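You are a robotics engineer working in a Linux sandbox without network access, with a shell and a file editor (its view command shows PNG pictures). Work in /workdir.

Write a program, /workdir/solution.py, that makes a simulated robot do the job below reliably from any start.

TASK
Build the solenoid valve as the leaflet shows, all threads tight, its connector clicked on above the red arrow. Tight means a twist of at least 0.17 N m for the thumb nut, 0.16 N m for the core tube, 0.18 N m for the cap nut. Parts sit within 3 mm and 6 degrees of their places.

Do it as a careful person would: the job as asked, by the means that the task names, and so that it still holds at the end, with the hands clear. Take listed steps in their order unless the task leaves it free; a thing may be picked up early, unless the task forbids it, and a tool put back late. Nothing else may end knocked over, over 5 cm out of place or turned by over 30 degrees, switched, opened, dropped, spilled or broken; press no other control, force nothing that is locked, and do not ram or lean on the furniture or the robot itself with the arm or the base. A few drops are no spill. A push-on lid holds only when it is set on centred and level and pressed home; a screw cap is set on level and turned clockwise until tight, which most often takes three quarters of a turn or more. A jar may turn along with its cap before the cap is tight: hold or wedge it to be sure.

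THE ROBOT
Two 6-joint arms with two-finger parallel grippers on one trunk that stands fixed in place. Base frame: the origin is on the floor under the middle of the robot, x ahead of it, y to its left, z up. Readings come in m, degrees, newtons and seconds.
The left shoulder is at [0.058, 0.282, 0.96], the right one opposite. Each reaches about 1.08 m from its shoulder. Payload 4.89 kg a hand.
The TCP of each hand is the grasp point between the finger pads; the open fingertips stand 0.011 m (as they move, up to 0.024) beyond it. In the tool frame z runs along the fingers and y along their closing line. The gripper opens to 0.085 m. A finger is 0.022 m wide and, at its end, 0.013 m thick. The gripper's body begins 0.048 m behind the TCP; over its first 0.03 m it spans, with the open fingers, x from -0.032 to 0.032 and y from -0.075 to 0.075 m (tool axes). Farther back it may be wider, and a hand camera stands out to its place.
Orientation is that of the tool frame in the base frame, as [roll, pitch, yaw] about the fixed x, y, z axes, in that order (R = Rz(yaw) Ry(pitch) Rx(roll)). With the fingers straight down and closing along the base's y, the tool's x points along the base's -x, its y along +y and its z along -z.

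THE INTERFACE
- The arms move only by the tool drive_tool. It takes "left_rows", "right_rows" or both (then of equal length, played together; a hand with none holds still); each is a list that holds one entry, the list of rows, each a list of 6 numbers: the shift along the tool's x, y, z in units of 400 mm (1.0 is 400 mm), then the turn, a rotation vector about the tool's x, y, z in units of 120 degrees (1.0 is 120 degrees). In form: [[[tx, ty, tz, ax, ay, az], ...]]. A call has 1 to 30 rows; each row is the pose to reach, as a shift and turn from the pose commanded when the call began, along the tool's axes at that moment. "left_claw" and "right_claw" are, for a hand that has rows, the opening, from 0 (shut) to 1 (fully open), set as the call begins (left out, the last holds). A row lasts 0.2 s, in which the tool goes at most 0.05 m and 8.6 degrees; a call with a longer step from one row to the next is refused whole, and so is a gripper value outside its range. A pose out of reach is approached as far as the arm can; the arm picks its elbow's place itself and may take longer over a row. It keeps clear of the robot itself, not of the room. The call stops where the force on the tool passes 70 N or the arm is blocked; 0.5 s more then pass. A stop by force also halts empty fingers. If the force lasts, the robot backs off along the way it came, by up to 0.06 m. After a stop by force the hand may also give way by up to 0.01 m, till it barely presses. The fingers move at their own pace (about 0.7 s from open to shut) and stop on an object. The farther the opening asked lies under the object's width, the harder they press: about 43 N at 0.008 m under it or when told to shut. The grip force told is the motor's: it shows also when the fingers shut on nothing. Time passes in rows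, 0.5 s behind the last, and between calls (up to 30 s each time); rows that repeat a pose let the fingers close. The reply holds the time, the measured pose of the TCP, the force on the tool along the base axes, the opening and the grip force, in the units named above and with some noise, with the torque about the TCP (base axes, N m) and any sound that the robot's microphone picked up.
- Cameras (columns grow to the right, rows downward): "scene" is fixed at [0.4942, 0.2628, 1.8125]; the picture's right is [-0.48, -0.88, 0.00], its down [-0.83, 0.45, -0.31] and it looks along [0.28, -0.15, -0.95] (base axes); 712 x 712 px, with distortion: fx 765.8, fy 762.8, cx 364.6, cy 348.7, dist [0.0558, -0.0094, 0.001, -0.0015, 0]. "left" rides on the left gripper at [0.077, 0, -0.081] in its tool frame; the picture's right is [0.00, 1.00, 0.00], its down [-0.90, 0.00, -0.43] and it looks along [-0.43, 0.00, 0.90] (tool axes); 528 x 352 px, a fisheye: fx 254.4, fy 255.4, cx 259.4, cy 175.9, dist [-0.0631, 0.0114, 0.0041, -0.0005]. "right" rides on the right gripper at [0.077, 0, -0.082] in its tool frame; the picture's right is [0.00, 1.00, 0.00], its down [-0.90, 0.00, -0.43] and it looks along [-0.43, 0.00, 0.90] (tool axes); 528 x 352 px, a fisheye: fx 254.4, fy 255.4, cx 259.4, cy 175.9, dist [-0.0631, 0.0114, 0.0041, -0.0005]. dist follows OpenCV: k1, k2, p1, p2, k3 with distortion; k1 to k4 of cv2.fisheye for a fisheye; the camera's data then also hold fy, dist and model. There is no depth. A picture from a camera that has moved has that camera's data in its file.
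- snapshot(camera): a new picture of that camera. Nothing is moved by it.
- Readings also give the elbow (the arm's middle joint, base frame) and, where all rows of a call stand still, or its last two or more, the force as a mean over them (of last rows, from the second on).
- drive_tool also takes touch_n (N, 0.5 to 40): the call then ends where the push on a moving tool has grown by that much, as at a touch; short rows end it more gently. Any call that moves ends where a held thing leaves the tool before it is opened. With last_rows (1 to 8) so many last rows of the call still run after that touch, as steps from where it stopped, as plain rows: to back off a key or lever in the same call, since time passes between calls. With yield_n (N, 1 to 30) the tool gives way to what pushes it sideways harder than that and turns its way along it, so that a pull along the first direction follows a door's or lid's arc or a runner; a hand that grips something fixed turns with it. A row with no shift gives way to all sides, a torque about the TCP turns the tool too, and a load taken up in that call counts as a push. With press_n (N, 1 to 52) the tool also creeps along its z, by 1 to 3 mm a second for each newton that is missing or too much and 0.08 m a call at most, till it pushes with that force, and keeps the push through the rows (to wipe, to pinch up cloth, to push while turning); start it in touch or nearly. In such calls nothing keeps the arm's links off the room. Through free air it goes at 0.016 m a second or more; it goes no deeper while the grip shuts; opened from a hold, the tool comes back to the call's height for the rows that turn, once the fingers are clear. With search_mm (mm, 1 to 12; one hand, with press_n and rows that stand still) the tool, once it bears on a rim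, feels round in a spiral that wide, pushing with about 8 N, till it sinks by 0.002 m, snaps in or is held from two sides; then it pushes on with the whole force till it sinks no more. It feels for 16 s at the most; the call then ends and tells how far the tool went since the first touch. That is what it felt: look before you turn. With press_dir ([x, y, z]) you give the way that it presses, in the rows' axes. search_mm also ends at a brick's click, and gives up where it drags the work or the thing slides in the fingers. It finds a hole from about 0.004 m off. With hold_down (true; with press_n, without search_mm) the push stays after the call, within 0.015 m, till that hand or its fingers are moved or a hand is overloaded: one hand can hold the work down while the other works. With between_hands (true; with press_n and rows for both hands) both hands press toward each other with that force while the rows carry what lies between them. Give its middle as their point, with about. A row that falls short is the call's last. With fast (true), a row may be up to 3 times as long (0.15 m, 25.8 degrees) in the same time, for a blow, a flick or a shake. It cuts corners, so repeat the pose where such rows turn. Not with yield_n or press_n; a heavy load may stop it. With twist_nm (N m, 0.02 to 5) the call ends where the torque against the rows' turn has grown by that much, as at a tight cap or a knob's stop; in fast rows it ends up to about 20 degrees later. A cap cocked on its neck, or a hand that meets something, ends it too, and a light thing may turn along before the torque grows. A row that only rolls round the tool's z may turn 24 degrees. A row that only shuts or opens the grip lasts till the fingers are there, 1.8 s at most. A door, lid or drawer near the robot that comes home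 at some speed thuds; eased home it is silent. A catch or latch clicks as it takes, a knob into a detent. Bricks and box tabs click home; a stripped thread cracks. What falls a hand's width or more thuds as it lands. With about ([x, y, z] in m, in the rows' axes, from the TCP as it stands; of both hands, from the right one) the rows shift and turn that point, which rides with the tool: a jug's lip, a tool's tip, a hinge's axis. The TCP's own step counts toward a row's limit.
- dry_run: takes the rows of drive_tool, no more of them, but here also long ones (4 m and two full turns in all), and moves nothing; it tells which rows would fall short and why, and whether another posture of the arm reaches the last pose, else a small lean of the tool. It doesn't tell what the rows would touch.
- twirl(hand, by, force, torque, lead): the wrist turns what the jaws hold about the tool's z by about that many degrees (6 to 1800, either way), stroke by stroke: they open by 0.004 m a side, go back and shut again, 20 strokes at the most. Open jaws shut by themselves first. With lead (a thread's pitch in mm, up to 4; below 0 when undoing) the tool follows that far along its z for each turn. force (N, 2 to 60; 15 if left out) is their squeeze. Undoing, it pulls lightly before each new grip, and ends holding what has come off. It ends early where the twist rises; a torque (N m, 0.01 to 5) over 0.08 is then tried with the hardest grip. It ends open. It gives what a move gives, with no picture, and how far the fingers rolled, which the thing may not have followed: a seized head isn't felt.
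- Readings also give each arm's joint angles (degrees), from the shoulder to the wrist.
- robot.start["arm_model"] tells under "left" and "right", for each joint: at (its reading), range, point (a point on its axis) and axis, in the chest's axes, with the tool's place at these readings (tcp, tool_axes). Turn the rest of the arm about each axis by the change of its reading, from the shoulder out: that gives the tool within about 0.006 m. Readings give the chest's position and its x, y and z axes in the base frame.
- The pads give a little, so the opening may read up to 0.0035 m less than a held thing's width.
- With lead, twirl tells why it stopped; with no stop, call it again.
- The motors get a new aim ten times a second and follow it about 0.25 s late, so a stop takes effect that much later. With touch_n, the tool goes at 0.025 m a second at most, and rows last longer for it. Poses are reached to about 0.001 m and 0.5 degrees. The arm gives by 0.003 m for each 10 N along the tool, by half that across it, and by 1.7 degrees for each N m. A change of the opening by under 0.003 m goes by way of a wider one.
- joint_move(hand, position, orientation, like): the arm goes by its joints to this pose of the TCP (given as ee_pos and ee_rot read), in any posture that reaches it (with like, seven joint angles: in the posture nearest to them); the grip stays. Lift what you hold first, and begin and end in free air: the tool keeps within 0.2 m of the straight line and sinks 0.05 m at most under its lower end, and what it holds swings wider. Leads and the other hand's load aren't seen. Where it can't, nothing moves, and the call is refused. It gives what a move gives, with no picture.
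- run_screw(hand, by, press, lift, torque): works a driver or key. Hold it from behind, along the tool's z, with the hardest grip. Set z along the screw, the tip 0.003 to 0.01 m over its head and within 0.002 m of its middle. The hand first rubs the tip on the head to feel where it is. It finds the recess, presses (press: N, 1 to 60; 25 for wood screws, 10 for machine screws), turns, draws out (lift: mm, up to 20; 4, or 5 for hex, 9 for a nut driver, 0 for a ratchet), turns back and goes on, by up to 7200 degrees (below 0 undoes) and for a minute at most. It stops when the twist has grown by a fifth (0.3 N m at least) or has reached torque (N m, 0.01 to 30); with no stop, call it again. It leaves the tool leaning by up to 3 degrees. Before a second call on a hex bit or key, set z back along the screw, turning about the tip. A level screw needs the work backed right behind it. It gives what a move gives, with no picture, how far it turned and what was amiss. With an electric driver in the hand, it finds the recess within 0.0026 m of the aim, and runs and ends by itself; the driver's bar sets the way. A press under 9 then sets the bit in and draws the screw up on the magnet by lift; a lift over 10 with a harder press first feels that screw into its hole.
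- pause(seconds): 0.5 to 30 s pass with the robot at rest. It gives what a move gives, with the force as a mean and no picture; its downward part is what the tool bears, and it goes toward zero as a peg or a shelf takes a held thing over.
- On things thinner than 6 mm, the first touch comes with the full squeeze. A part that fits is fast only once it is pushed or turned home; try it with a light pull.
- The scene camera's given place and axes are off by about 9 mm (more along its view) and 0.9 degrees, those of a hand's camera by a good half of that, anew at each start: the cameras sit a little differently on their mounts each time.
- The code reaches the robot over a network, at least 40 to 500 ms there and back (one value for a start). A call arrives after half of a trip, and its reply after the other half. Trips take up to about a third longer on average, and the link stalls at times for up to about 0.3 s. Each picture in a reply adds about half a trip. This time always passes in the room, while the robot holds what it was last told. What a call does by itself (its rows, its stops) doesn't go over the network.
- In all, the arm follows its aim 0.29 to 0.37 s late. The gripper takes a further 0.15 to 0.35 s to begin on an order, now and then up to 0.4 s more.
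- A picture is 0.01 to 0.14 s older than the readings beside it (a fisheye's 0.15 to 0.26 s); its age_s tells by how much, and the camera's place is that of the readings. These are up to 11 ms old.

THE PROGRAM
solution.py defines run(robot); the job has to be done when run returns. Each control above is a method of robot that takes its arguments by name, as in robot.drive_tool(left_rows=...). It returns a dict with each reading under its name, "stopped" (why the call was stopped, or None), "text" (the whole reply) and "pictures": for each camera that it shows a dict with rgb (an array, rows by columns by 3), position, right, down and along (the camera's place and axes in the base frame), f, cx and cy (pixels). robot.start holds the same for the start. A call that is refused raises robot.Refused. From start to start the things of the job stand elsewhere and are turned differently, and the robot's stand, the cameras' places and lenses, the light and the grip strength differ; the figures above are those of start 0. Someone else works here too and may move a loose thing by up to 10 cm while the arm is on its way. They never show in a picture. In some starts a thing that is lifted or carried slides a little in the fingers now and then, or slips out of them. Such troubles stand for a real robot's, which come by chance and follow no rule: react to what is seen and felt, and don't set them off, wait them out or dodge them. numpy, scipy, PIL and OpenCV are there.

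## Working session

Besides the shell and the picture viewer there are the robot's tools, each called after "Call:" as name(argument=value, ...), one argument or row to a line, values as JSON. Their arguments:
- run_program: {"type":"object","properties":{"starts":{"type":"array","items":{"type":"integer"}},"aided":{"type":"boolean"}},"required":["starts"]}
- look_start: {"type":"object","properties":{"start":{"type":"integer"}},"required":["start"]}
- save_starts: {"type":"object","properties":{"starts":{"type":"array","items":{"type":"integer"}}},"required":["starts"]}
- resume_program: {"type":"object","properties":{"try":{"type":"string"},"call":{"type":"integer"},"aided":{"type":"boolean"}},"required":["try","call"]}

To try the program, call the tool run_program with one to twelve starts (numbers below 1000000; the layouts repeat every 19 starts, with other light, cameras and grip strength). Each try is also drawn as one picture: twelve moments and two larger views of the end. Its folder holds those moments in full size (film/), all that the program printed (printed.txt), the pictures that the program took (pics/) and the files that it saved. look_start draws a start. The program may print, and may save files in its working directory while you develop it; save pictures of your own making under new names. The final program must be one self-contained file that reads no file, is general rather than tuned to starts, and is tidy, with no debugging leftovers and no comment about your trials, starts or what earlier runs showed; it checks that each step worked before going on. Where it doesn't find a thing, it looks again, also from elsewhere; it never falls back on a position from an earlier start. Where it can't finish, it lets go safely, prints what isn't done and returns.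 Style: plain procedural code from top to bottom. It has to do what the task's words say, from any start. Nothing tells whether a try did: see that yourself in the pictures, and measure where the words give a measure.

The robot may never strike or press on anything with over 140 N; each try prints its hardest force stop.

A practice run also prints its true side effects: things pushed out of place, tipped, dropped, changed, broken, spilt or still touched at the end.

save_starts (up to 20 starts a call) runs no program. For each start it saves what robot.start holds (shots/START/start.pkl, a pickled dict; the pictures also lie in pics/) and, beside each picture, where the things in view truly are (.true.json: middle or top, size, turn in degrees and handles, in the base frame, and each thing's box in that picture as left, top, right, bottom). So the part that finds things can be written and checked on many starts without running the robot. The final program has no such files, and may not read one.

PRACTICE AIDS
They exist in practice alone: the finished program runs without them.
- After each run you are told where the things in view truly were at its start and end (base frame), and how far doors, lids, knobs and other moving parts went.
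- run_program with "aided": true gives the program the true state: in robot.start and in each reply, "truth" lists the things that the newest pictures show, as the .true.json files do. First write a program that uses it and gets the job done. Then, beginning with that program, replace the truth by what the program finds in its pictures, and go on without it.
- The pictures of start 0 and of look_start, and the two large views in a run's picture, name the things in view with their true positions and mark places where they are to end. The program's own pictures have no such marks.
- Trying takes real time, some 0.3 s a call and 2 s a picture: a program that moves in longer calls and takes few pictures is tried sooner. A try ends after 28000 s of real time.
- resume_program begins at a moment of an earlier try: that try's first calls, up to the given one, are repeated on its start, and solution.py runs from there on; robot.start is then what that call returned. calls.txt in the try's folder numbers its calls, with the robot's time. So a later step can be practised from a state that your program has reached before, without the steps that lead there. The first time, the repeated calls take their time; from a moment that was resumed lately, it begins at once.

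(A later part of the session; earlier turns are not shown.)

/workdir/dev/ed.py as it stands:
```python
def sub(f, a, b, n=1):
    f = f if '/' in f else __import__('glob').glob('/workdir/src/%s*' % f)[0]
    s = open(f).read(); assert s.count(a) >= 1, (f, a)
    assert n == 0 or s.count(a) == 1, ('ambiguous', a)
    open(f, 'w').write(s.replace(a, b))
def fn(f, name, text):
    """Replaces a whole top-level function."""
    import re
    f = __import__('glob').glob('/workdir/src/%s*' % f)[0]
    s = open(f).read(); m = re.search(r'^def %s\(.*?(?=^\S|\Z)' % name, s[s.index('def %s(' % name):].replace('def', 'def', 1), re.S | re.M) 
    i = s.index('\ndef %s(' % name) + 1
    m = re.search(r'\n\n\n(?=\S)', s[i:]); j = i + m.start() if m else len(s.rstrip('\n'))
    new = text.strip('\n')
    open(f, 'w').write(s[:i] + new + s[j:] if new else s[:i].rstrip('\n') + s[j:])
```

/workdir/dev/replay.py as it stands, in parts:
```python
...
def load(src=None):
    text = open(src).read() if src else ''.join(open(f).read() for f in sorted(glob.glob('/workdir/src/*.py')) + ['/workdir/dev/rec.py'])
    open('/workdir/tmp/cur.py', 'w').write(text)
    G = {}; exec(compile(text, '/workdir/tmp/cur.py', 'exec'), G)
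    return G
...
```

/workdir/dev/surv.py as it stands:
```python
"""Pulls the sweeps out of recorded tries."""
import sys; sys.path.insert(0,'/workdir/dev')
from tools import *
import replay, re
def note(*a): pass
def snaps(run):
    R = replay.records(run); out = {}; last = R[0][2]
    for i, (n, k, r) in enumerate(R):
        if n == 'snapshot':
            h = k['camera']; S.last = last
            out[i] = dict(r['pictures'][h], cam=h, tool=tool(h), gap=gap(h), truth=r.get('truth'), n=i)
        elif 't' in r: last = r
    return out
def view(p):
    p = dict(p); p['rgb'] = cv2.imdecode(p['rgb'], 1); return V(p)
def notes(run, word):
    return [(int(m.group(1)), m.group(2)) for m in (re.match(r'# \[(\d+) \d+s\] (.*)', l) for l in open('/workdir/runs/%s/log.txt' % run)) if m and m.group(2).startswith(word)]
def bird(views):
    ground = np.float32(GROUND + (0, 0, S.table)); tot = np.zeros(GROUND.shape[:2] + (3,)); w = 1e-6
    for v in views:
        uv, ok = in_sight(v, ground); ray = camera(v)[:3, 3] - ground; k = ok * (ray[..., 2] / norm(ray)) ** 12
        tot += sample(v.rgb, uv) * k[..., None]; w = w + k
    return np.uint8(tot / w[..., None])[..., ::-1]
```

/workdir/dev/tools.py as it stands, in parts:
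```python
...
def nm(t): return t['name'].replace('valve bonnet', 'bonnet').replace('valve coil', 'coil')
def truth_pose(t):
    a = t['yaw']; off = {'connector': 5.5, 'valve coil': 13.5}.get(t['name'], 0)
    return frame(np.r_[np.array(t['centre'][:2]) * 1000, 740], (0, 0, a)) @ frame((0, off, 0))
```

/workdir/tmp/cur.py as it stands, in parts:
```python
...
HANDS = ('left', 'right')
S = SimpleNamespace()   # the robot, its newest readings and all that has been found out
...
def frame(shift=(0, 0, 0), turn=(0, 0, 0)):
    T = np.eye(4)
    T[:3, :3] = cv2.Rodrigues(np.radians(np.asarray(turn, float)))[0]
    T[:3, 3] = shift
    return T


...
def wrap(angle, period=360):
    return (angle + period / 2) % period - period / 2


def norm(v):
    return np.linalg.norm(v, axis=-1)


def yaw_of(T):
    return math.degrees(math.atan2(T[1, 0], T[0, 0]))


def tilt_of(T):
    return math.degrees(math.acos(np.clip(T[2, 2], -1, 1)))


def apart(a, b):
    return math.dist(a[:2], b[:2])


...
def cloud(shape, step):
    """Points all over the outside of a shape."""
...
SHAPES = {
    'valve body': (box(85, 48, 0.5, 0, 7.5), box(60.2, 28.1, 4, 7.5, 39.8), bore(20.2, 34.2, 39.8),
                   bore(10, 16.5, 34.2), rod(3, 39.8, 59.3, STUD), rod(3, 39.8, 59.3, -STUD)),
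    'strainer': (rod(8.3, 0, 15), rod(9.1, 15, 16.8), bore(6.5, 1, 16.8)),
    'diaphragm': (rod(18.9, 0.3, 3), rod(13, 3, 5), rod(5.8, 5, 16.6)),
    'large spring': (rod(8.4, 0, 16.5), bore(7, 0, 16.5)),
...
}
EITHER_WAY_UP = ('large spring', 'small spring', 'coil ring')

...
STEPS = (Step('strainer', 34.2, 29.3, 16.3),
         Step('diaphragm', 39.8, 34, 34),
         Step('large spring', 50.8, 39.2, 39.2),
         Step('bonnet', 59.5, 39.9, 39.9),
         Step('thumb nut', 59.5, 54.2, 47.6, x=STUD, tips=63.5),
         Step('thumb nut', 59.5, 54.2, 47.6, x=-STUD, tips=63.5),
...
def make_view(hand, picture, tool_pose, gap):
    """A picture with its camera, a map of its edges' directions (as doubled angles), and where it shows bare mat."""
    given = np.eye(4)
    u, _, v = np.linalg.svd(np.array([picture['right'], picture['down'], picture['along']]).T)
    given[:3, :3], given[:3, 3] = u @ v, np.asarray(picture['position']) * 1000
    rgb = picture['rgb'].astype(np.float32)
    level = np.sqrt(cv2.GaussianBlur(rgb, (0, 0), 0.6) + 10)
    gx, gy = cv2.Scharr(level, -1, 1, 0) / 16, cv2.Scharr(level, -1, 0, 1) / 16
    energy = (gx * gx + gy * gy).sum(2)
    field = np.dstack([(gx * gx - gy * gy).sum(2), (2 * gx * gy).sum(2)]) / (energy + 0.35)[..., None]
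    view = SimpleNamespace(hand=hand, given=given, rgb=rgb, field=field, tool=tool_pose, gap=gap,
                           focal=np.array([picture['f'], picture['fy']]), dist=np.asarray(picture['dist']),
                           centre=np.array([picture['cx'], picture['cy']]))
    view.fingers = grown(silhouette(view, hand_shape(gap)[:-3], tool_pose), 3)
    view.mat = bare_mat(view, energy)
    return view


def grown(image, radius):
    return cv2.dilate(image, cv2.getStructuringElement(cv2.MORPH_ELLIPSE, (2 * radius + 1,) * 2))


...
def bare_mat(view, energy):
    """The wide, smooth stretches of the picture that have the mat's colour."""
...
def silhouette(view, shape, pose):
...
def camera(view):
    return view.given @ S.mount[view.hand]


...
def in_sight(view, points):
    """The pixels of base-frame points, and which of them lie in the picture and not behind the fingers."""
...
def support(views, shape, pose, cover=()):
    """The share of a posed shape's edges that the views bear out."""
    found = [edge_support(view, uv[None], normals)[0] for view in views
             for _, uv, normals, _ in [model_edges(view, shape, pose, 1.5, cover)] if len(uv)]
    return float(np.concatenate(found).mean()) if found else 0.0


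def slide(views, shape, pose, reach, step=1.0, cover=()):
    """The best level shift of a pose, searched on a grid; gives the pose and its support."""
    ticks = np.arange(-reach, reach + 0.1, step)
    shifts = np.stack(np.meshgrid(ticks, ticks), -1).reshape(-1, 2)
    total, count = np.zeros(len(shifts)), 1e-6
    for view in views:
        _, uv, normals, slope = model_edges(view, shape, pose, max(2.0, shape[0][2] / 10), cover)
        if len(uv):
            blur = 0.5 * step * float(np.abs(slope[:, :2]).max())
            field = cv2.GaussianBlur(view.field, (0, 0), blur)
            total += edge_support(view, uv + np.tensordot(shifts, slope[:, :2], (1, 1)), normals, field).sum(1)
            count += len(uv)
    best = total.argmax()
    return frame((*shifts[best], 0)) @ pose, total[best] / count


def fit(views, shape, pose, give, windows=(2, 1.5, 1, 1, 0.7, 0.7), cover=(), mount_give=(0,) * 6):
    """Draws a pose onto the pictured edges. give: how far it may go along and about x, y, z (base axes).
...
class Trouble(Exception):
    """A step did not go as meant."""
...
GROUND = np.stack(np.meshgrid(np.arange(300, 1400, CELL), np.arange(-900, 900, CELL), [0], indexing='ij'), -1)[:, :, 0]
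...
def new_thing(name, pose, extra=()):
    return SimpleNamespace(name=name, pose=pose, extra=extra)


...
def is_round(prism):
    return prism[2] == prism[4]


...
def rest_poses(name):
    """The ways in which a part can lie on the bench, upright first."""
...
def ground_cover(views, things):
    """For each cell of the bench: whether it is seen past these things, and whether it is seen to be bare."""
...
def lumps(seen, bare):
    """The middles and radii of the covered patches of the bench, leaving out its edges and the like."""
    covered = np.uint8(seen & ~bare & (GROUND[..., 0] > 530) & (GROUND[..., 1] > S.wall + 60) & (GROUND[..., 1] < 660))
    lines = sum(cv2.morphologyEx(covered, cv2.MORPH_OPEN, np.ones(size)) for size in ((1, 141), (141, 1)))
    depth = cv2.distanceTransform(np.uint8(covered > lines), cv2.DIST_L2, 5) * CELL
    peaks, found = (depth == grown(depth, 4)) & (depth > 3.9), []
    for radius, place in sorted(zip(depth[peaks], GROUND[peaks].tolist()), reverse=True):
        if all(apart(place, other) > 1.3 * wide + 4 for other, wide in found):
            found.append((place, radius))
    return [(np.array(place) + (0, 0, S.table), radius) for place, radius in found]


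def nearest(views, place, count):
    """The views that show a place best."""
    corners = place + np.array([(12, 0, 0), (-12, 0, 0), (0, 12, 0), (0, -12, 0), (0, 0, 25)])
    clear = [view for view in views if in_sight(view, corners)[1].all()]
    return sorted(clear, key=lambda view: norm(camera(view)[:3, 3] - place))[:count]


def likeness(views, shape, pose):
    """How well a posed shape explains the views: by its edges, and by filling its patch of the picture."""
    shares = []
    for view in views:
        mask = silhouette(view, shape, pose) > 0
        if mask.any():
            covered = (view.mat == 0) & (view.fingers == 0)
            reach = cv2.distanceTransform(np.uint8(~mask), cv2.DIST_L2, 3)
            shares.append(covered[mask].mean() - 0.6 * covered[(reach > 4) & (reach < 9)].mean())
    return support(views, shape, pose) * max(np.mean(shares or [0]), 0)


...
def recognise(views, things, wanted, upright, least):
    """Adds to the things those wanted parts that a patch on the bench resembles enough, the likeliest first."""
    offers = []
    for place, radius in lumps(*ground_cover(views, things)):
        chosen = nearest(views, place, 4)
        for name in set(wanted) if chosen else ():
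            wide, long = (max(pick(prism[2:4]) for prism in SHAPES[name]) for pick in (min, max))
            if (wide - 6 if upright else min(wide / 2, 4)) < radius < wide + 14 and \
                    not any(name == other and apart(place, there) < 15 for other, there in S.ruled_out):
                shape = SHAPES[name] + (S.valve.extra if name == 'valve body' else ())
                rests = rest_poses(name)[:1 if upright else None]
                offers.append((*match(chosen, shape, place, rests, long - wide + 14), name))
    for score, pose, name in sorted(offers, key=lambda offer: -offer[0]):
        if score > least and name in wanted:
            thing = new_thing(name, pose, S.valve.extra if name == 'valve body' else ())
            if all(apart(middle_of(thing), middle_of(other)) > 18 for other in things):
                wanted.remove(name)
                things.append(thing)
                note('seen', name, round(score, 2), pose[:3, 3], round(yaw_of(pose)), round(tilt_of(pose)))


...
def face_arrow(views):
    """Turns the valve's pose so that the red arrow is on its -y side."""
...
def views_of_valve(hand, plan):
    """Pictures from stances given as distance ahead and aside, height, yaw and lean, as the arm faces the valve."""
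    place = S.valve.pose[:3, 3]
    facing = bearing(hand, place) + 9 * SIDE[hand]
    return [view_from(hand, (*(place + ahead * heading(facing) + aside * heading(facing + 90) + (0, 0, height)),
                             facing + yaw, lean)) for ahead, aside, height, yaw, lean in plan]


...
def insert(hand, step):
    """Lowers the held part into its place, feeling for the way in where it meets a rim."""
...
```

View /workdir/tmp/a.png

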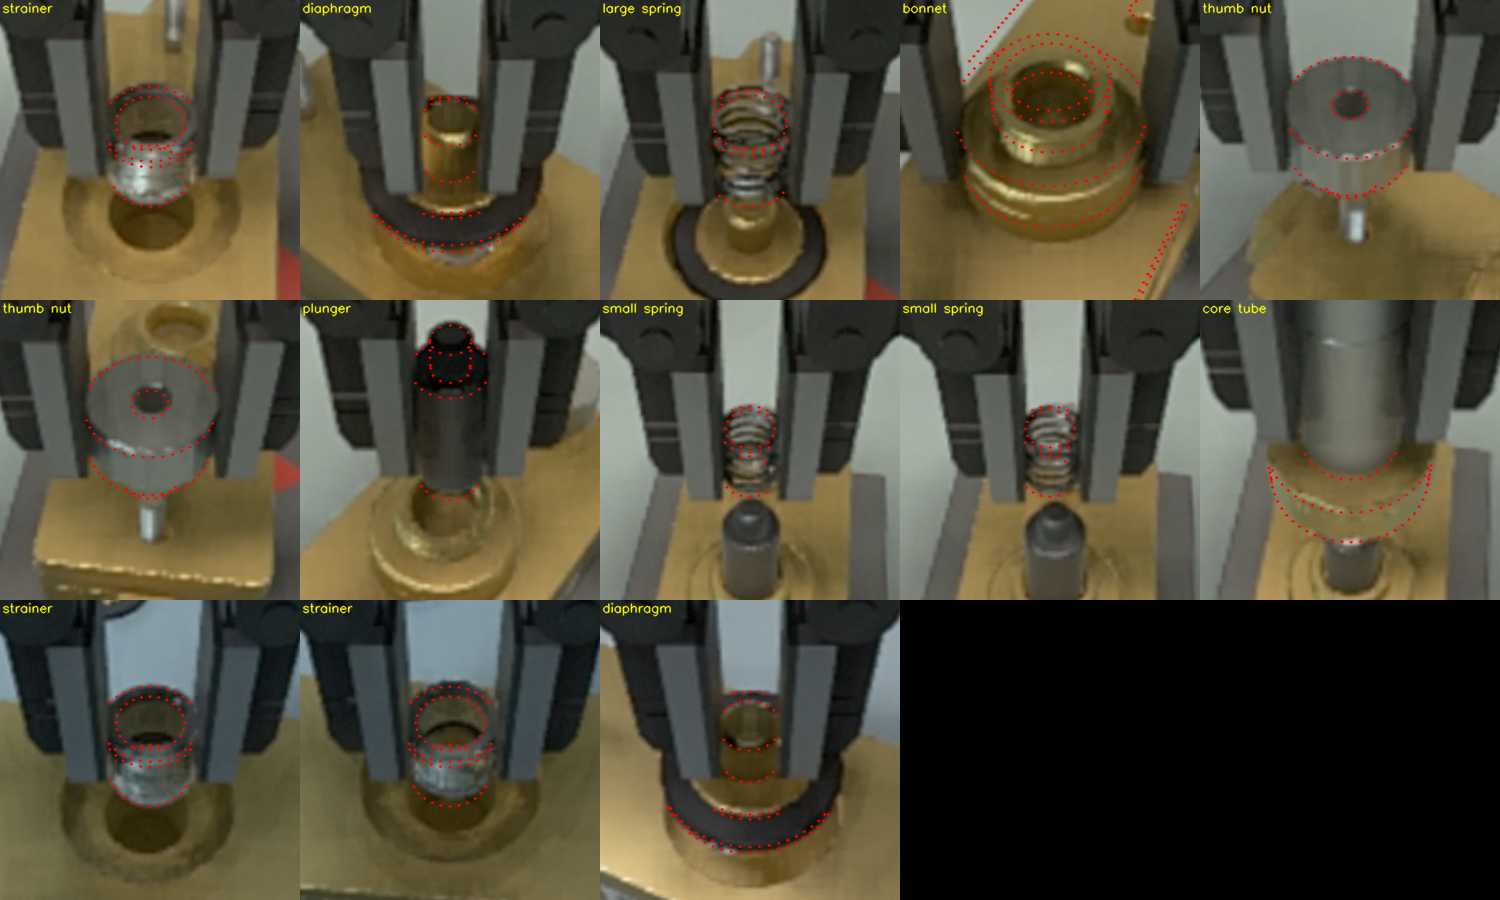

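```bash
cd /workdir && python3 - <<'EOF'
import sys; sys.path.insert(0,'/workdir/dev')
from ed import *
fn('d', 'calibrate', '''
def seat_camera(views, pose):
    """Fits a hand camera's seat and the valve body's pose to views of the body; gives that pose."""
    shape, hand, mount_give, tries = SHAPES['valve body'], views[0].hand, (4, 4, 4, 0.5, 0.5, 0.5), []
    for seat in [(x, y, 0) for x in (-7, 0, 7) for y in (-7, 0, 7)]:
        S.mount[hand] = frame(seat)
        tried = slide(views[1::2], shape, pose, 20, 2)[0]
        tried = fit(views[1::2], shape, tried, (9, 9, 0, 0, 0, 3), (6, 4, 3, 2), mount_give=mount_give)
        tries.append((support(views[1::2], shape, tried), S.mount[hand], tried))
    _, S.mount[hand], pose = max(tries, key=lambda t: t[0])
    pose = fit(views, shape, pose, (9, 9, 0, 0, 0, 3), (4, 3, 2, 1.5), mount_give=mount_give)
    return fit(views, shape, pose, (3, 3, 1, 0, 0, 1), (2, 1.5, 1, 1, 0.7, 0.7, 0.7), mount_give=mount_give)


def calibrate():
    """Finds from pictures of the valve body how each camera really sits on its hand, and where the arrow is."""
    for hand in HANDS:
        views = views_of_valve(hand, ((-30, 0, 110, 0, 35), (0, -60, 110, -20, 0), (0, 0, 100, -45, 0),
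                                      (0, 0, 100, -135, 0), (-60, 0, 150, -155, 0), (0, 60, 110, 20, 0),
                                      (0, 0, 100, 45, 0), (0, 0, 100, 135, 0)))
        pose = seat_camera(views, frame((0, 0, S.table - S.valve.pose[2, 3])) @ S.valve.pose)
        scores = [support([view], SHAPES['valve body'], pose) for view in views]
        note('calibrated', hand, pose[:3, 3], yaw_of(pose), S.mount[hand][:3, 3], np.array(scores))
        if min(scores) < max(0.35, 0.7 * np.median(scores)):
            S.mount[hand] = np.eye(4)
            raise Trouble('the pictures of the valve body disagree')
        S.valve.pose, S.level[hand], S.views[hand] = pose, pose[2, 3], views
    face_arrow(S.views['left'] + S.views['right'])
    S.calibrated = True
''')
EOF
cat > tmp/d.py <<'EOF'
import sys; sys.path.insert(0,'/workdir/dev')
from surv import *
rng=np.random.default_rng(0)
for run in sys.argv[1:]:
    P=snaps(run); S.wall=float(notes(run,'wall')[0][1].split()[1])-55
    T=json.load(open('/workdir/shots/%d/pics/000_scene.true.json'%(int(run.split('start')[1])%19)))['things']
    tp=truth_pose(T[0])
    for n,t in notes(run,'calibrated'):
        h=t.split()[1]; S.mount[h]=np.eye(4)
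        views=[view(P[k]) for k in sorted(k for k in P if k<=n)[-8:]]
        t0=time.time(); pose=seat_camera(views,frame((*rng.normal(0,6,2),0))@tp@frame(turn=(0,0,rng.normal(0,2))))
        print(run,h,pose[:3,3]-tp[:3,3],round(wrap(yaw_of(pose)-yaw_of(tp)),2),S.mount[h][:3,3],np.degrees(cv2.Rodrigues(S.mount[h][:3,:3])[0].ravel()),np.array([support([v],SHAPES['valve body'],pose) for v in views]),round(time.time()-t0))
EOF
export OMP_NUM_THREADS=1; python3 tmp/d.py 015_start0 015_start13 & python3 tmp/d.py 015_start2 015_start16; wait
```

```text
015_start2 left [ 0.56 -0.81 -0.8 ] 0.18 [ 0.51 -1.66  1.68] [ 0.47 -0.16 -0.42] [0.72 0.68 0.69 0.68 0.7  0.72 0.75 0.7 ] 7
015_start2 right [-0.37 -0.4  -0.11] -0.02 [-1.38  4.4  10.1 ] [ 0.05 -0.12 -0.27] [0.75 0.77 0.76 0.75 0.71 0.72 0.75 0.76] 7
015_start16 left [ 0.19 -1.24 -0.73] -0.3 [-1.15 -0.65  1.28] [ 0.08 -0.33  0.24] [0.76 0.74 0.75 0.71 0.66 0.69 0.76 0.75] 7
015_start16 right [-0.24 -0.26  1.23] 0.12 [-1.38  6.52  1.66] [ 0.24 -0.02  0.22] [0.71 0.66 0.7  0.73 0.67 0.71 0.72 0.7 ] 7
015_start0 left [ 0.32 -0.76 -0.8 ] -0.13 [ 0.93 -2.55  1.45] [-0.19 -0.2   0.06] [0.78 0.78 0.77 0.73 0.72 0.78 0.73 0.75] 7
015_start0 right [0.33 0.15 0.7 ] -0.1 [ 5.23  4.58 -5.08] [-0.83  0.75 -0.35] [0.71 0.73 0.72 0.75 0.73 0.69 0.74 0.73] 6
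015_start13 left [ 0.29 -0.46 -0.59] 0.04 [-0.96 -7.42  3.89] [-0.32  0.22  0.33] [0.73 0.71 0.72 0.71 0.68 0.72 0.78 0.72] 7
015_start13 right [0.59 0.65 1.  ] -0.17 [3.4  7.6  3.78] [0.47 0.09 0.19] [0.73 0.72 0.73 0.77 0.71 0.78 0.77 0.73] 7
015_start13 left [ 0.26 -0.41 -0.73] -0.03 [-0.57 -7.89  4.04] [-0.41  0.14  0.38] [0.74 0.7  0.74 0.73 0.66 0.73 0.75 0.72] 7
015_start13 right [ 0.61  0.61 -0.09] -0.17 [3.38 6.94 4.69] [0.44 0.08 0.26] [0.72 0.73 0.74 0.77 0.72 0.77 0.74 0.74] 6
```

```bash
cd /workdir && cat > dev/mkset.py <<'EOF'
"""Caches each sweep of these tries with mounts and truth, in tmp/set/."""
import sys; sys.path.insert(0,'/workdir/dev')
from surv import *
os.makedirs('/workdir/tmp/set', exist_ok=True)
for run in sys.argv[1:]:
    P=snaps(run); S.wall=float(notes(run,'wall')[-1][1].split()[1])-55; S.table=740
    T=json.load(open('/workdir/shots/%d/pics/000_scene.true.json'%(int(run.split('start')[1])%19)))['things']
    for n,t in notes(run,'calibrated'):
        h=t.split()[1]; S.mount[h]=np.eye(4)
        seat_camera([view(P[k]) for k in sorted(k for k in P if k<=n)[-8:]],truth_pose(T[0]))
    ks=sorted(P); high=[k for k in ks]
    i=0
    while i+14<=len(ks):
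        seq=[P[k] for k in ks[i:i+14]]
        if [p['cam'] for p in seq]==['left']*7+['right']*7 and all(p['tool'][2,3]>870 for p in seq) and np.ptp([p['tool'][1,3] for p in seq[:7]])>350 and np.ptp([p['tool'][1,3] for p in seq[7:]])>250:
            truth=[]
            for p in seq[::-1]:
                for t in p['truth']:
                    if nm(t) in SHAPES and not any(u['name']==t['name'] and (t['name']!='thumb nut' or math.dist(u['centre'],t['centre'])<0.02) for u in truth): truth.append(t)
            pickle.dump(dict(run=run,pics=seq,mount=dict(S.mount),wall=S.wall,truth=truth),open('/workdir/tmp/set/%s_%04d.pkl'%(run,ks[i]),'wb')); i+=14
        else: i+=1
EOF
export OMP_NUM_THREADS=1; python3 dev/mkset.py 015_start0 015_start13 & python3 dev/mkset.py 015_start2 015_start16; wait; ls tmp/set
cat > dev/sets.py <<'EOF'
import sys; sys.path.insert(0,'/workdir/dev')
from surv import *
def open_set(f):
    D=pickle.load(open(f,'rb')); S.mount=D['mount']; S.wall=D['wall']; S.table=740; S.ruled_out=[]
    views=[view(p) for p in D['pics']]
    body=[t for t in D['truth'] if t['name']=='valve body'][0]; S.valve=new_thing('valve body',truth_pose(body))
    loose=[t for t in D['truth'] if t['foot_top_z'][0]<0.745 and t is not body]
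    names=[nm(t) for t in loose]; done=0
    while done<13 and names.count(STEPS[done].name)<[s.name for s in STEPS[done:]].count(STEPS[done].name): done+=1
    S.done=done
    for step in STEPS[:done]:
        S.valve.extra += tuple((x + step.x, y + step.y, hx, hy, corner, z0 + step.seat, z1 + step.seat, sign) for x, y, hx, hy, corner, z0, z1, sign in SHAPES[step.name] if sign > 0 or z1 > 25)
    return views,loose
EOF
cat > tmp/d.py <<'EOF'
import sys; sys.path.insert(0,'/workdir/dev')
from sets import *
C={}
for f in sorted(glob.glob('/workdir/tmp/set/*')):
    views,loose=open_set(f)
    for name,pose in [(nm(t),truth_pose(t)) for t in loose]+[('valve body',S.valve.pose)]*(S.done==0):
        cols=[]
        for v in nearest(views,pose[:3,3],4):
            m=silhouette(v,SHAPES[name],pose); ins=(cv2.erode(m,np.ones((3,3)))>0)&(v.fingers==0); out=(grown(m,22)>0)&(v.mat>0)
            if out.sum()>30 and ins.sum()>5: cols.append(np.log(v.rgb[ins].mean(0)+12)-np.log(np.median(v.rgb[out],0)+12))
        if cols:
            c=np.mean(cols,0); C.setdefault(name,[]).append((c[0]-c[1],c[2]-c[1],c[1]))
for n,c in C.items(): print('%-13s'%n,len(c),np.mean(c,0),np.std(c,0),np.min(c,0),np.max(c,0))
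EOF
python3 tmp/d.py
```

```text
015_start0_0006.pkl
015_start0_0247.pkl
015_start0_0305.pkl
015_start0_0398.pkl
015_start0_0480.pkl
015_start0_0525.pkl
015_start0_0570.pkl
015_start0_0616.pkl
015_start13_0006.pkl
015_start13_0036.pkl
015_start13_0101.pkl
015_start13_0203.pkl
015_start13_0234.pkl
015_start16_0006.pkl
015_start16_0070.pkl
015_start16_0105.pkl
015_start16_0154.pkl
015_start16_0184.pkl
015_start16_0215.pkl
015_start16_0245.pkl
015_start16_0275.pkl
015_start16_0306.pkl
015_start16_0336.pkl
015_start2_0006.pkl
015_start2_0124.pkl
015_start2_0155.pkl
015_start2_0185.pkl
015_start2_0216.pkl
strainer      17 [ 0.08 -0.03 -0.18] [0.01 0.01 0.04] [ 0.05 -0.05 -0.24] [ 0.1  -0.01 -0.07]
diaphragm     17 [ 0.21 -0.31 -0.46] [0.01 0.02 0.07] [ 0.2  -0.35 -0.54] [ 0.24 -0.28 -0.34]
large spring  21 [ 0.05 -0.02 -0.26] [0.01 0.01 0.04] [ 0.04 -0.03 -0.31] [ 0.07 -0.01 -0.14]
bonnet        21 [ 0.23 -0.44 -0.04] [0.04 0.08 0.16] [ 0.14 -0.52 -0.29] [ 0.28 -0.25  0.29]
plunger       22 [ 0.02  0.02 -0.67] [0.01 0.   0.1 ] [-0.    0.01 -0.87] [ 0.04  0.02 -0.53]
small spring  23 [ 0.06 -0.02 -0.22] [0.01 0.01 0.07] [ 0.05 -0.03 -0.33] [ 0.07 -0.01 -0.06]
coil          28 [ 0.09 -0.02 -0.79] [0.02 0.01 0.17] [ 0.07 -0.04 -1.04] [ 0.13 -0.01 -0.41]
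coil ring     28 [-0.16  0.38 -0.44] [0.04 0.04 0.08] [-0.22  0.3  -0.58] [-0.09  0.43 -0.32]
thumb nut     42 [ 0.07 -0.03 -0.  ] [0.02 0.01 0.13] [ 0.05 -0.05 -0.23] [0.15 0.01 0.31]
core tube     24 [ 0.12 -0.17 -0.12] [0.01 0.02 0.08] [ 0.11 -0.19 -0.27] [ 0.15 -0.12  0.04]
cap nut       28 [ 0.21 -0.39 -0.02] [0.02 0.06 0.12] [ 0.17 -0.47 -0.23] [ 0.25 -0.29  0.15]
connector     28 [ 0.09 -0.06 -0.23] [0.01 0.01 0.07] [ 0.08 -0.07 -0.38] [ 0.11 -0.04 -0.09]
valve body    17 [ 0.18 -0.25 -0.22] [0.02 0.05 0.17] [ 0.15 -0.31 -0.49] [ 0.22 -0.16  0.07]
```

```bash
cd /workdir && python3 - <<'EOF'
import sys; sys.path.insert(0,'/workdir/dev')
from ed import *
sub('a', """EITHER_WAY_UP =""", """# How much redder, bluer and brighter than the mat each part looks (logarithms).
COLOURS = {'valve body': (0.18, -0.27, -0.2), 'strainer': (0.08, -0.03, -0.17), 'diaphragm': (0.21, -0.31, -0.46),
           'large spring': (0.05, -0.02, -0.25), 'bonnet': (0.23, -0.42, -0.04), 'thumb nut': (0.08, -0.03, 0),
           'plunger': (0.02, 0.02, -0.67), 'small spring': (0.06, -0.02, -0.22), 'core tube': (0.12, -0.17, -0.12),
           'coil': (0.09, -0.02, -0.79), 'coil ring': (-0.16, 0.38, -0.44), 'cap nut': (0.21, -0.39, -0.02),
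           'connector': (0.09, -0.06, -0.23)}
EITHER_WAY_UP =""")
fn('d', 'likeness', '''
def likeness(views, name, shape, pose):
    """How well a posed part explains the views: by its edges, by filling its patch of the picture, and by colour."""
    fills, colours = [], []
    for view in views:
        mask = np.uint8(silhouette(view, shape, pose) > view.fingers)
        x, y, width, height = cv2.boundingRect(mask)
        crop = np.s_[max(y - 20, 0):y + height + 20, max(x - 20, 0):x + width + 20]
        mask, mat, rgb = mask[crop], view.mat[crop] > 0, view.rgb[crop]
        patches = cv2.connectedComponents(np.uint8(~mat & (view.fingers[crop] == 0)))[1]
        patch = np.isin(patches, patches[mask > 0]) & (patches > 0)
        core = cv2.erode(mask, np.ones((3, 3))) > 0
        if core.any() and mat.any():
            fills.append(patch[mask > 0].sum() / (mask.sum() + patch[grown(mask, 3) == 0].sum()))
            red, green, blue = np.log((rgb[core].mean(0) + 12) / (np.median(rgb[mat], 0) + 12))
            colours.append((red - green, blue - green, green))
    if not fills:
        return 0.0
    odd = (np.mean(colours, 0) - COLOURS[name]) / (np.array((0.08, 0.08, 0.35)) + 0.3 * np.abs(COLOURS[name]))
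    return support(views, shape, pose) * np.mean(sorted(fills)[len(fills) // 3:]) * math.exp(-0.25 * odd @ odd)
''')
fn('d', 'match', '''
def match(views, name, place, rests, reach):
    """The best likeness and pose of a part near a place, lying in one of these ways."""
    shape, best = SHAPES[name] + (S.valve.extra if name == 'valve body' else ()), (0, None)
    for rest in rests:
        turns = not is_round(shape[0]) or 5 < tilt_of(rest) < 175
        step = 6 if shape[0][2] > 50 else 15
        starts = [frame(place, (0, 0, yaw)) @ rest for yaw in range(0, 360 if turns else 1, step)]
        found = [slide(views[:2 if turns else None], shape, start, reach, max(1.5, reach / 12)) for start in starts]
        for pose, _ in sorted(found, key=lambda f: -f[1])[:3]:
            if likeness(views, name, shape, pose) > 0.02:
                pose = fit(views, shape, slide(views, shape, pose, 4)[0], (3, 3, 0, 0, 0, 8 * turns), (3, 2, 1.5, 1))
                best = max(best, (likeness(views, name, shape, pose), pose), key=lambda b: b[0])
    return best
''')
sub('d', """                shape = SHAPES[name] + (S.valve.extra if name == 'valve body' else ())
                rests = rest_poses(name)[:1 if upright else None]
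                offers.append((*match(chosen, shape, place, rests, long - wide + 14), name))""", """                rests = rest_poses(name)[:1 if upright else None]
                offers.append((*match(chosen, name, place, rests, long - wide + 14), name))""")
sub('d', "(GROUND[..., 0] > 530) &", "(abs(GROUND[..., 0] - 850) < 290) &")
EOF
cat > dev/score.py <<'EOF'
import sys; sys.path.insert(0,'/workdir/dev')
from sets import *
for f in sys.argv[1:]:
    views,loose=open_set(f); t0=time.time(); out=[]
    for place,radius in lumps(*ground_cover(views,[S.valve])):
        ch=nearest(views,place,4)
        if not ch: continue
        d,t=min(((apart(place,np.array(t['centre'])*1000),t) for t in loose),key=lambda x:x[0]); true=nm(t) if d<max(t['size'][:2])*500+6 else None
        sc={}
        for name in {s.name for s in STEPS}:
            wide, long = (max(pick(prism[2:4]) for prism in SHAPES[name]) for pick in (min, max))
            if min(wide/2,4)<radius<wide+14:
                rests=rest_poses(name)
                sc[name]=[match(ch,name,place,[r],long-wide+14) for r in rests[:1 if os.environ.get('UP') else None]]
        out.append(dict(f=f,place=place,radius=radius,true=true,truth=t,sc=sc,nv=len(ch)))
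    pickle.dump((out,loose),open(f.replace('/set/','/score/'),'wb')); print(f,len(out),round(time.time()-t0),flush=True)
EOF
mkdir -p tmp/score; export OMP_NUM_THREADS=1; cd tmp; (timeout 560 python3 ../dev/score.py $PWD/set/015_start{0_0006,13_0006,13_0036,2_0155}.pkl & timeout 560 python3 ../dev/score.py $PWD/set/015_start{16_0006,16_0105,2_0006,0_0305}.pkl; wait)
```

```text
(no output)
```

```bash
cd /workdir && pkill -f score.py; cat > tmp/d.py <<'EOF'
import sys; sys.path.insert(0,'/workdir/dev')
from sets import *
import cProfile,pstats
views,loose=open_set('/workdir/tmp/set/015_start0_0006.pkl')
print({n:[round(tilt_of(r)) for r in rest_poses(n)] for n in SHAPES})
L=lumps(*ground_cover(views,[S.valve])); print(len(L),[(int(p[0]),int(p[1]),int(r)) for p,r in L])
place=L[3][0]; ch=nearest(views,place,4)
cProfile.run("for n in ('coil','thumb nut','strainer'): match(ch,n,place,rest_poses(n),14)",'/tmp/prof')
pstats.Stats('/tmp/prof').sort_stats('cumtime').print_stats(14)
EOF
OMP_NUM_THREADS=1 timeout 300 python3 tmp/d.py | cut -c1-600 | grep -v '^$' | head -26; uptime; ps aux --sort=-%cpu | head -4 | cut -c1-150
```

```text
{'valve body': [0, 123, 180, 122, 142, 123, 122, 142], 'strainer': [0, 180, 87], 'diaphragm': [0, 134, 180], 'large spring': [0, 90], 'bonnet': [0, 180, 90, 127, 90, 90, 127, 90], 'thumb nut': [0, 180, 61, 90], 'plunger': [0, 180, 90], 'small spring': [0, 90], 'core tube': [0, 98, 180], 'coil': [0, 180, 90, 131, 90, 90], 'coil ring': [0, 90], 'cap nut': [0, 180, 90], 'connector': [0, 180, 90, 143, 53, 90, 90, 90]}
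47 [(1086, 448, 54), (966, -176, 40), (658, 336, 33), (686, 388, 31), (728, -40, 25), (984, -74, 22), (830, 362, 19), (656, -172, 19), (890, -296, 18), (1122, -420, 18), (756, -180, 17), (598, -538, 16), (674, -256, 16), (828, -390, 15), (646, 140, 14), (762, 354, 14), (602, 646, 12), (994, -10, 12), (602, -500, 12), (798, 426, 11), (644, 8, 10), (842, -124, 9), (612, 568, 8), (830, -244, 8), (1136, -594, 4), (1126, -594, 4), (1114, -594, 4), (1104, -594, 4), (1092, -594, 4), (1082, -594, 4), (1072, -594, 4), (1054, -594, 4), (1034, -594, 4), (1016, -594, 4), (1002, 34, 4), (998, -594, 4), (95
Mon Dec 21 13:00:42 2026    /tmp/prof
         735302 function calls in 8.390 seconds
   Ordered by: cumulative time
   List reduced from 211 to 14 due to restriction <14>
   ncalls  tottime  percall  cumtime  percall filename:lineno(function)
        1    0.000    0.000    8.390    8.390 {built-in method builtins.exec}
        1    0.000    0.000    8.390    8.390 <string>:1(<module>)
        3    0.010    0.003    8.390    2.797 sol:682(match)
      220    0.321    0.001    6.743    0.031 sol:326(slide)
      572    0.146    0.000    4.767    0.008 sol:288(model_edges)
      572    0.362    0.001    3.536    0.006 sol:92(seen_edges)
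      572    0.361    0.001    1.856    0.003 sol:114(hidden)
       31    0.132    0.004    1.626    0.052 sol:661(likeness)
     1144    1.319    0.001    1.408    0.001 sol:69(inside)
      572    0.494    0.001    1.346    0.002 sol:302(edge_support)
       31    0.003    0.000    1.131    0.036 sol:319(support)
      448    0.879    0.002    0.879    0.002 {GaussianBlur}
      572    0.012    0.000    0.824    0.001 sol:273(sample)
 13:00:42 up  6:00,  0 users,  load average: 0.68, 2.10, 2.18
USER       PID %CPU %MEM    VSZ   RSS TTY      STAT START   TIME COMMAND
root        48  4.2  0.0      0     0 ?        S    06:59  15:13 [kswapd0]
root      3502  0.4  0.0      0     0 ?        I    12:46   0:04 [kdamond.0]
```

```bash
cd /workdir && python3 - <<'EOF'
import sys; sys.path.insert(0,'/workdir/dev')
from ed import *
sub('d', "(GROUND[..., 1] > S.wall + 60)", "(GROUND[..., 1] > S.wall + 72)")
sub('b', "    view.mat = bare_mat(view, energy)\n", "    view.mat = bare_mat(view, energy)\n    view.patches = cv2.connectedComponents(np.uint8((view.mat == 0) & (view.fingers == 0)))[1]\n    view.blurred = lru_cache(4)(lambda blur: cv2.GaussianBlur(field, (0, 0), blur))\n")
sub('b', """            blur = 0.5 * step * float(np.abs(slope[:, :2]).max())
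            field = cv2.GaussianBlur(view.field, (0, 0), blur)
""", """            field = view.blurred(math.ceil(2 * step * np.abs(slope[:, :2]).max()) / 4)
""")
fn('d', 'likeness', '''
def colour_of(view, mask):
    """How much redder, bluer and brighter than the mat round it a part of a picture is."""
    x, y, width, height = cv2.boundingRect(mask)
    crop = np.s_[max(y - 20, 0):y + height + 20, max(x - 20, 0):x + width + 20]
    core, mat, rgb = cv2.erode(mask[crop], np.ones((3, 3))) > 0, view.mat[crop] > 0, view.rgb[crop]
    if not (core.any() and mat.any()):
        return np.zeros(3)
    red, green, blue = np.log((rgb[core].mean(0) + 12) / (np.median(rgb[mat], 0) + 12))
    return np.array([red - green, blue - green, green])


def colour_fit(name, colour):
    odd = (colour - COLOURS[name]) / (np.array((0.08, 0.08, 0.35)) + 0.3 * np.abs(COLOURS[name]))
    return math.exp(-0.25 * odd @ odd)


def could_be(views, place, names):
    """Those parts that the patch at a place may be, going by its size and colour where it shows smallest."""
    found = []
    for view in views:
        column, row = np.int32(in_sight(view, place + (0, 0, 4))[0] + 0.5)
        if view.patches[row, column]:
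            mask = np.uint8(view.patches == view.patches[row, column])
            found.append((math.sqrt(mask.sum()) * norm(camera(view)[:3, 3] - place) / view.focal[0], colour_of(view, mask)))
    size, colour = min(found, key=lambda f: f[0], default=(0, 0))
    spans = {name: np.sort(np.ptp(cloud(SHAPES[name], 3), axis=0)) for name in names}
    return [name for name, span in spans.items() if colour_fit(name, colour) > 0.25 and
            0.55 * math.sqrt(span[0] * span[1]) < size < 1.5 * math.sqrt(span[1] * span[2]) + 12]


def likeness(views, name, shape, pose):
    """How well a posed part explains the views: by its edges, by filling its patch of the picture, and by colour."""
    fills, colours = [], []
    for view in views:
        mask = np.uint8(silhouette(view, shape, pose) > view.fingers)
        labels = view.patches[mask > 0]
        if labels.any():
            y, x = np.nonzero(np.isin(view.patches, labels[labels > 0]) > grown(mask, 3))
            left, top, width, height = cv2.boundingRect(mask)
            beyond = (abs(x - left - width / 2) < width / 2 + 20) & (abs(y - top - height / 2) < height / 2 + 20)
            fills.append((labels > 0).sum() / (len(labels) + beyond.sum()))
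            colours.append(colour_of(view, mask))
    if not fills:
        return 0.0
    return support(views, shape, pose) * np.mean(sorted(fills)[len(views) // 3:] or 0) * colour_fit(name, np.mean(colours, 0))
''')
EOF
cat > dev/score.py <<'EOF'
import sys; sys.path.insert(0,'/workdir/dev')
from sets import *
for f in sys.argv[1:]:
    views,loose=open_set(f); t0=time.time(); out=[]
    for place,radius in lumps(*ground_cover(views,[S.valve])):
        ch=nearest(views,place,4)
        if not ch: continue
        d,t=min(((apart(place,np.array(t['centre'])*1000)-max(t['size'][:2])*500,t) for t in loose),key=lambda x:x[0]); true=nm(t) if d<6 else None
        sc={}
        for name in could_be(ch,place,{s.name for s in STEPS}):
            wide, long = (max(pick(prism[2:4]) for prism in SHAPES[name]) for pick in (min, max))
            rests=rest_poses(name)
            sc[name]=[match(ch,name,place,[r],long-wide+14) for r in rests[:1 if os.environ.get('UP') else None]]
        out.append(dict(f=f,place=place,radius=radius,true=true,truth=t,sc=sc,nv=len(ch)))
    pickle.dump((out,loose),open(f.replace('/set/','/score/'),'wb')); print(f[-20:],len(out),round(time.time()-t0),flush=True)
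EOF
cat > dev/showscore.py <<'EOF'
import pickle,glob,sys,numpy as np
T={};F={};X={}
for f in sorted(glob.glob('/workdir/tmp/score/*%s*'%(sys.argv[1] if len(sys.argv)>1 else ''))):
    out,loose=pickle.load(open(f,'rb')); got={}
    for o in out:
        for n,sc in o['sc'].items():
            if n==o['true']: k=id(o['truth']); got[k]=max(got.get(k,0),sc[0][0] if o['truth']['tilt']<10 else max(s[0] for s in sc))
            elif o['true']: X.setdefault(n,[]).append((round(max(s[0] for s in sc),2),o['true']))
            else: F.setdefault(n,[]).append((round(max(s[0] for s in sc),2),int(np.argmax([s[0] for s in sc])),int(o['place'][0]),int(o['place'][1]),f[-13:-4]))
    for t in loose: T.setdefault(t['name'].replace('valve ',''),[]).append((round(got.get(id(t),-1),2),f[-13:-4]))
for n in T:
    print('%-12s'%n,'true med %.2f'%np.median([t[0] for t in T[n]]),'low',sorted(T[n])[:3],'\n      other',sorted(X.get(n,[]))[::-1][:3],'false',sorted(F.get(n,[]))[::-1][:2])
EOF
export OMP_NUM_THREADS=1 UP=1; cd tmp; L=($PWD/set/*); (timeout 500 python3 ../dev/score.py ${L[@]:0:14} > o1.txt & timeout 500 python3 ../dev/score.py ${L[@]:14} >o2.txt; wait); cat o1.txt o2.txt | awk '{printf "%s/%s ",$2,$3}'; echo; python3 ../dev/showscore.py | sed 's/np.float64(\([^)]*\))/\1/g'
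```

```text
47/77 39/75 42/62 45/73 46/90 35/67 
strainer     true med 0.42 low [(-1, 'rt16_0070'), (0.4, 'rt16_0105'), (0.42, 'rt16_0154')] 
      other [(0.35, 'large spring'), (0.33, 'large spring'), (0.29, 'large spring')] false [(0.09, 0, 654, -260, 'rt16_0245'), (0.09, 0, 654, -260, 'rt16_0154')]
diaphragm    true med 0.71 low [(0.66, 'rt16_0154'), (0.68, 'rt16_0245'), (0.71, 'rt16_0184')] 
      other [(0.35, 'cap nut'), (0.35, 'cap nut'), (0.31, 'cap nut')] false [(0.08, 0, 654, -260, 'rt16_0245'), (0.08, 0, 654, -260, 'rt16_0154')]
large spring true med 0.33 low [(0.3, 'rt16_0184'), (0.31, 'rt16_0070'), (0.33, 'rt16_0215')] 
      other [(0.48, 'strainer'), (0.48, 'strainer'), (0.45, 'strainer')] false [(0.12, 0, 612, 470, 'rt16_0215'), (0.12, 0, 612, 470, 'rt16_0105')]
bonnet       true med 0.60 low [(0.58, 'rt16_0105'), (0.59, 'rt16_0215'), (0.6, 'rt16_0070')] 
      other [(0, 'thumb nut'), (0, 'thumb nut'), (0, 'thumb nut')] false [(0.07, 0, 1032, -102, 'rt16_0215'), (0.07, 0, 602, -640, 'rt16_0245')]
plunger      true med 0.44 low [(0.42, 'rt16_0154'), (0.42, 'rt16_0184'), (0.44, 'rt16_0070')] 
      other [(0.09, 'large spring'), (0.08, 'large spring'), (0.07, 'small spring')] false [(0.02, 0, 612, 470, 'rt16_0215'), (0.02, 0, 612, 470, 'rt16_0105')]
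small spring true med 0.36 low [(0.29, 'rt16_0215'), (0.32, 'rt16_0154'), (0.36, 'rt16_0070')] 
      other [(0.25, 'large spring'), (0.2, 'large spring'), (0.19, 'strainer')] false [(0.14, 0, 612, 470, 'rt16_0215'), (0.11, 0, 612, 470, 'rt16_0105')]
coil         true med 0.53 low [(0.44, 'rt16_0070'), (0.44, 'rt16_0184'), (0.52, 'rt16_0154')] 
      other [(0.03, 'core tube'), (0.03, 'core tube'), (0.03, 'connector')] false [(0.07, 0, 1048, -272, 'rt16_0105'), (0.07, 0, 1042, -254, 'rt16_0215')]
coil ring    true med 0.72 low [(0.68, 'rt16_0184'), (0.69, 'rt16_0070'), (0.72, 'rt16_0105')] 
      other [] false [(0, 0, 612, 470, 'rt16_0070')]
thumb nut    true med 0.35 low [(0.22, 'rt16_0184'), (0.28, 'rt16_0070'), (0.31, 'rt16_0215')] 
      other [(0.18, 'strainer'), (0.14, 'strainer'), (0.14, 'strainer')] false [(0.06, 0, 654, -260, 'rt16_0245'), (0.06, 0, 654, -260, 'rt16_0215')]
core tube    true med 0.54 low [(0.46, 'rt16_0184'), (0.49, 'rt16_0070'), (0.54, 'rt16_0105')] 
      other [(0.24, 'diaphragm'), (0.24, 'diaphragm'), (0.21, 'cap nut')] false [(0.11, 0, 654, -260, 'rt16_0245'), (0.11, 0, 654, -260, 'rt16_0154')]
cap nut      true med 0.66 low [(0.54, 'rt16_0070'), (0.55, 'rt16_0184'), (0.65, 'rt16_0105')] 
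      other [(0.35, 'diaphragm'), (0.34, 'diaphragm'), (0.34, 'diaphragm')] false [(0.11, 0, 654, -260, 'rt16_0215'), (0.11, 0, 654, -272, 'rt16_0105')]
connector    true med 0.42 low [(0.31, 'rt16_0070'), (0.31, 'rt16_0184'), (0.42, 'rt16_0154')] 
      other [(0.18, 'thumb nut'), (0.17, 'thumb nut'), (0.16, 'thumb nut')] false [(0.11, 0, 654, -260, 'rt16_0215'), (0.11, 0, 654, -272, 'rt16_0105')]Traceback (most recent call last):
  File "/workdir/tmp/../dev/score.py", line 10, in <module>
    for name in could_be(ch,place,{s.name for s in STEPS}):
                ~~~~~~~~^^^^^^^^^^^^^^^^^^^^^^^^^^^^^^^^^^
  File "sol", line 688, in could_be
  File "sol", line 674, in colour_fit
TypeError: unsupported operand type(s) for -: 'int' and 'tuple'
```

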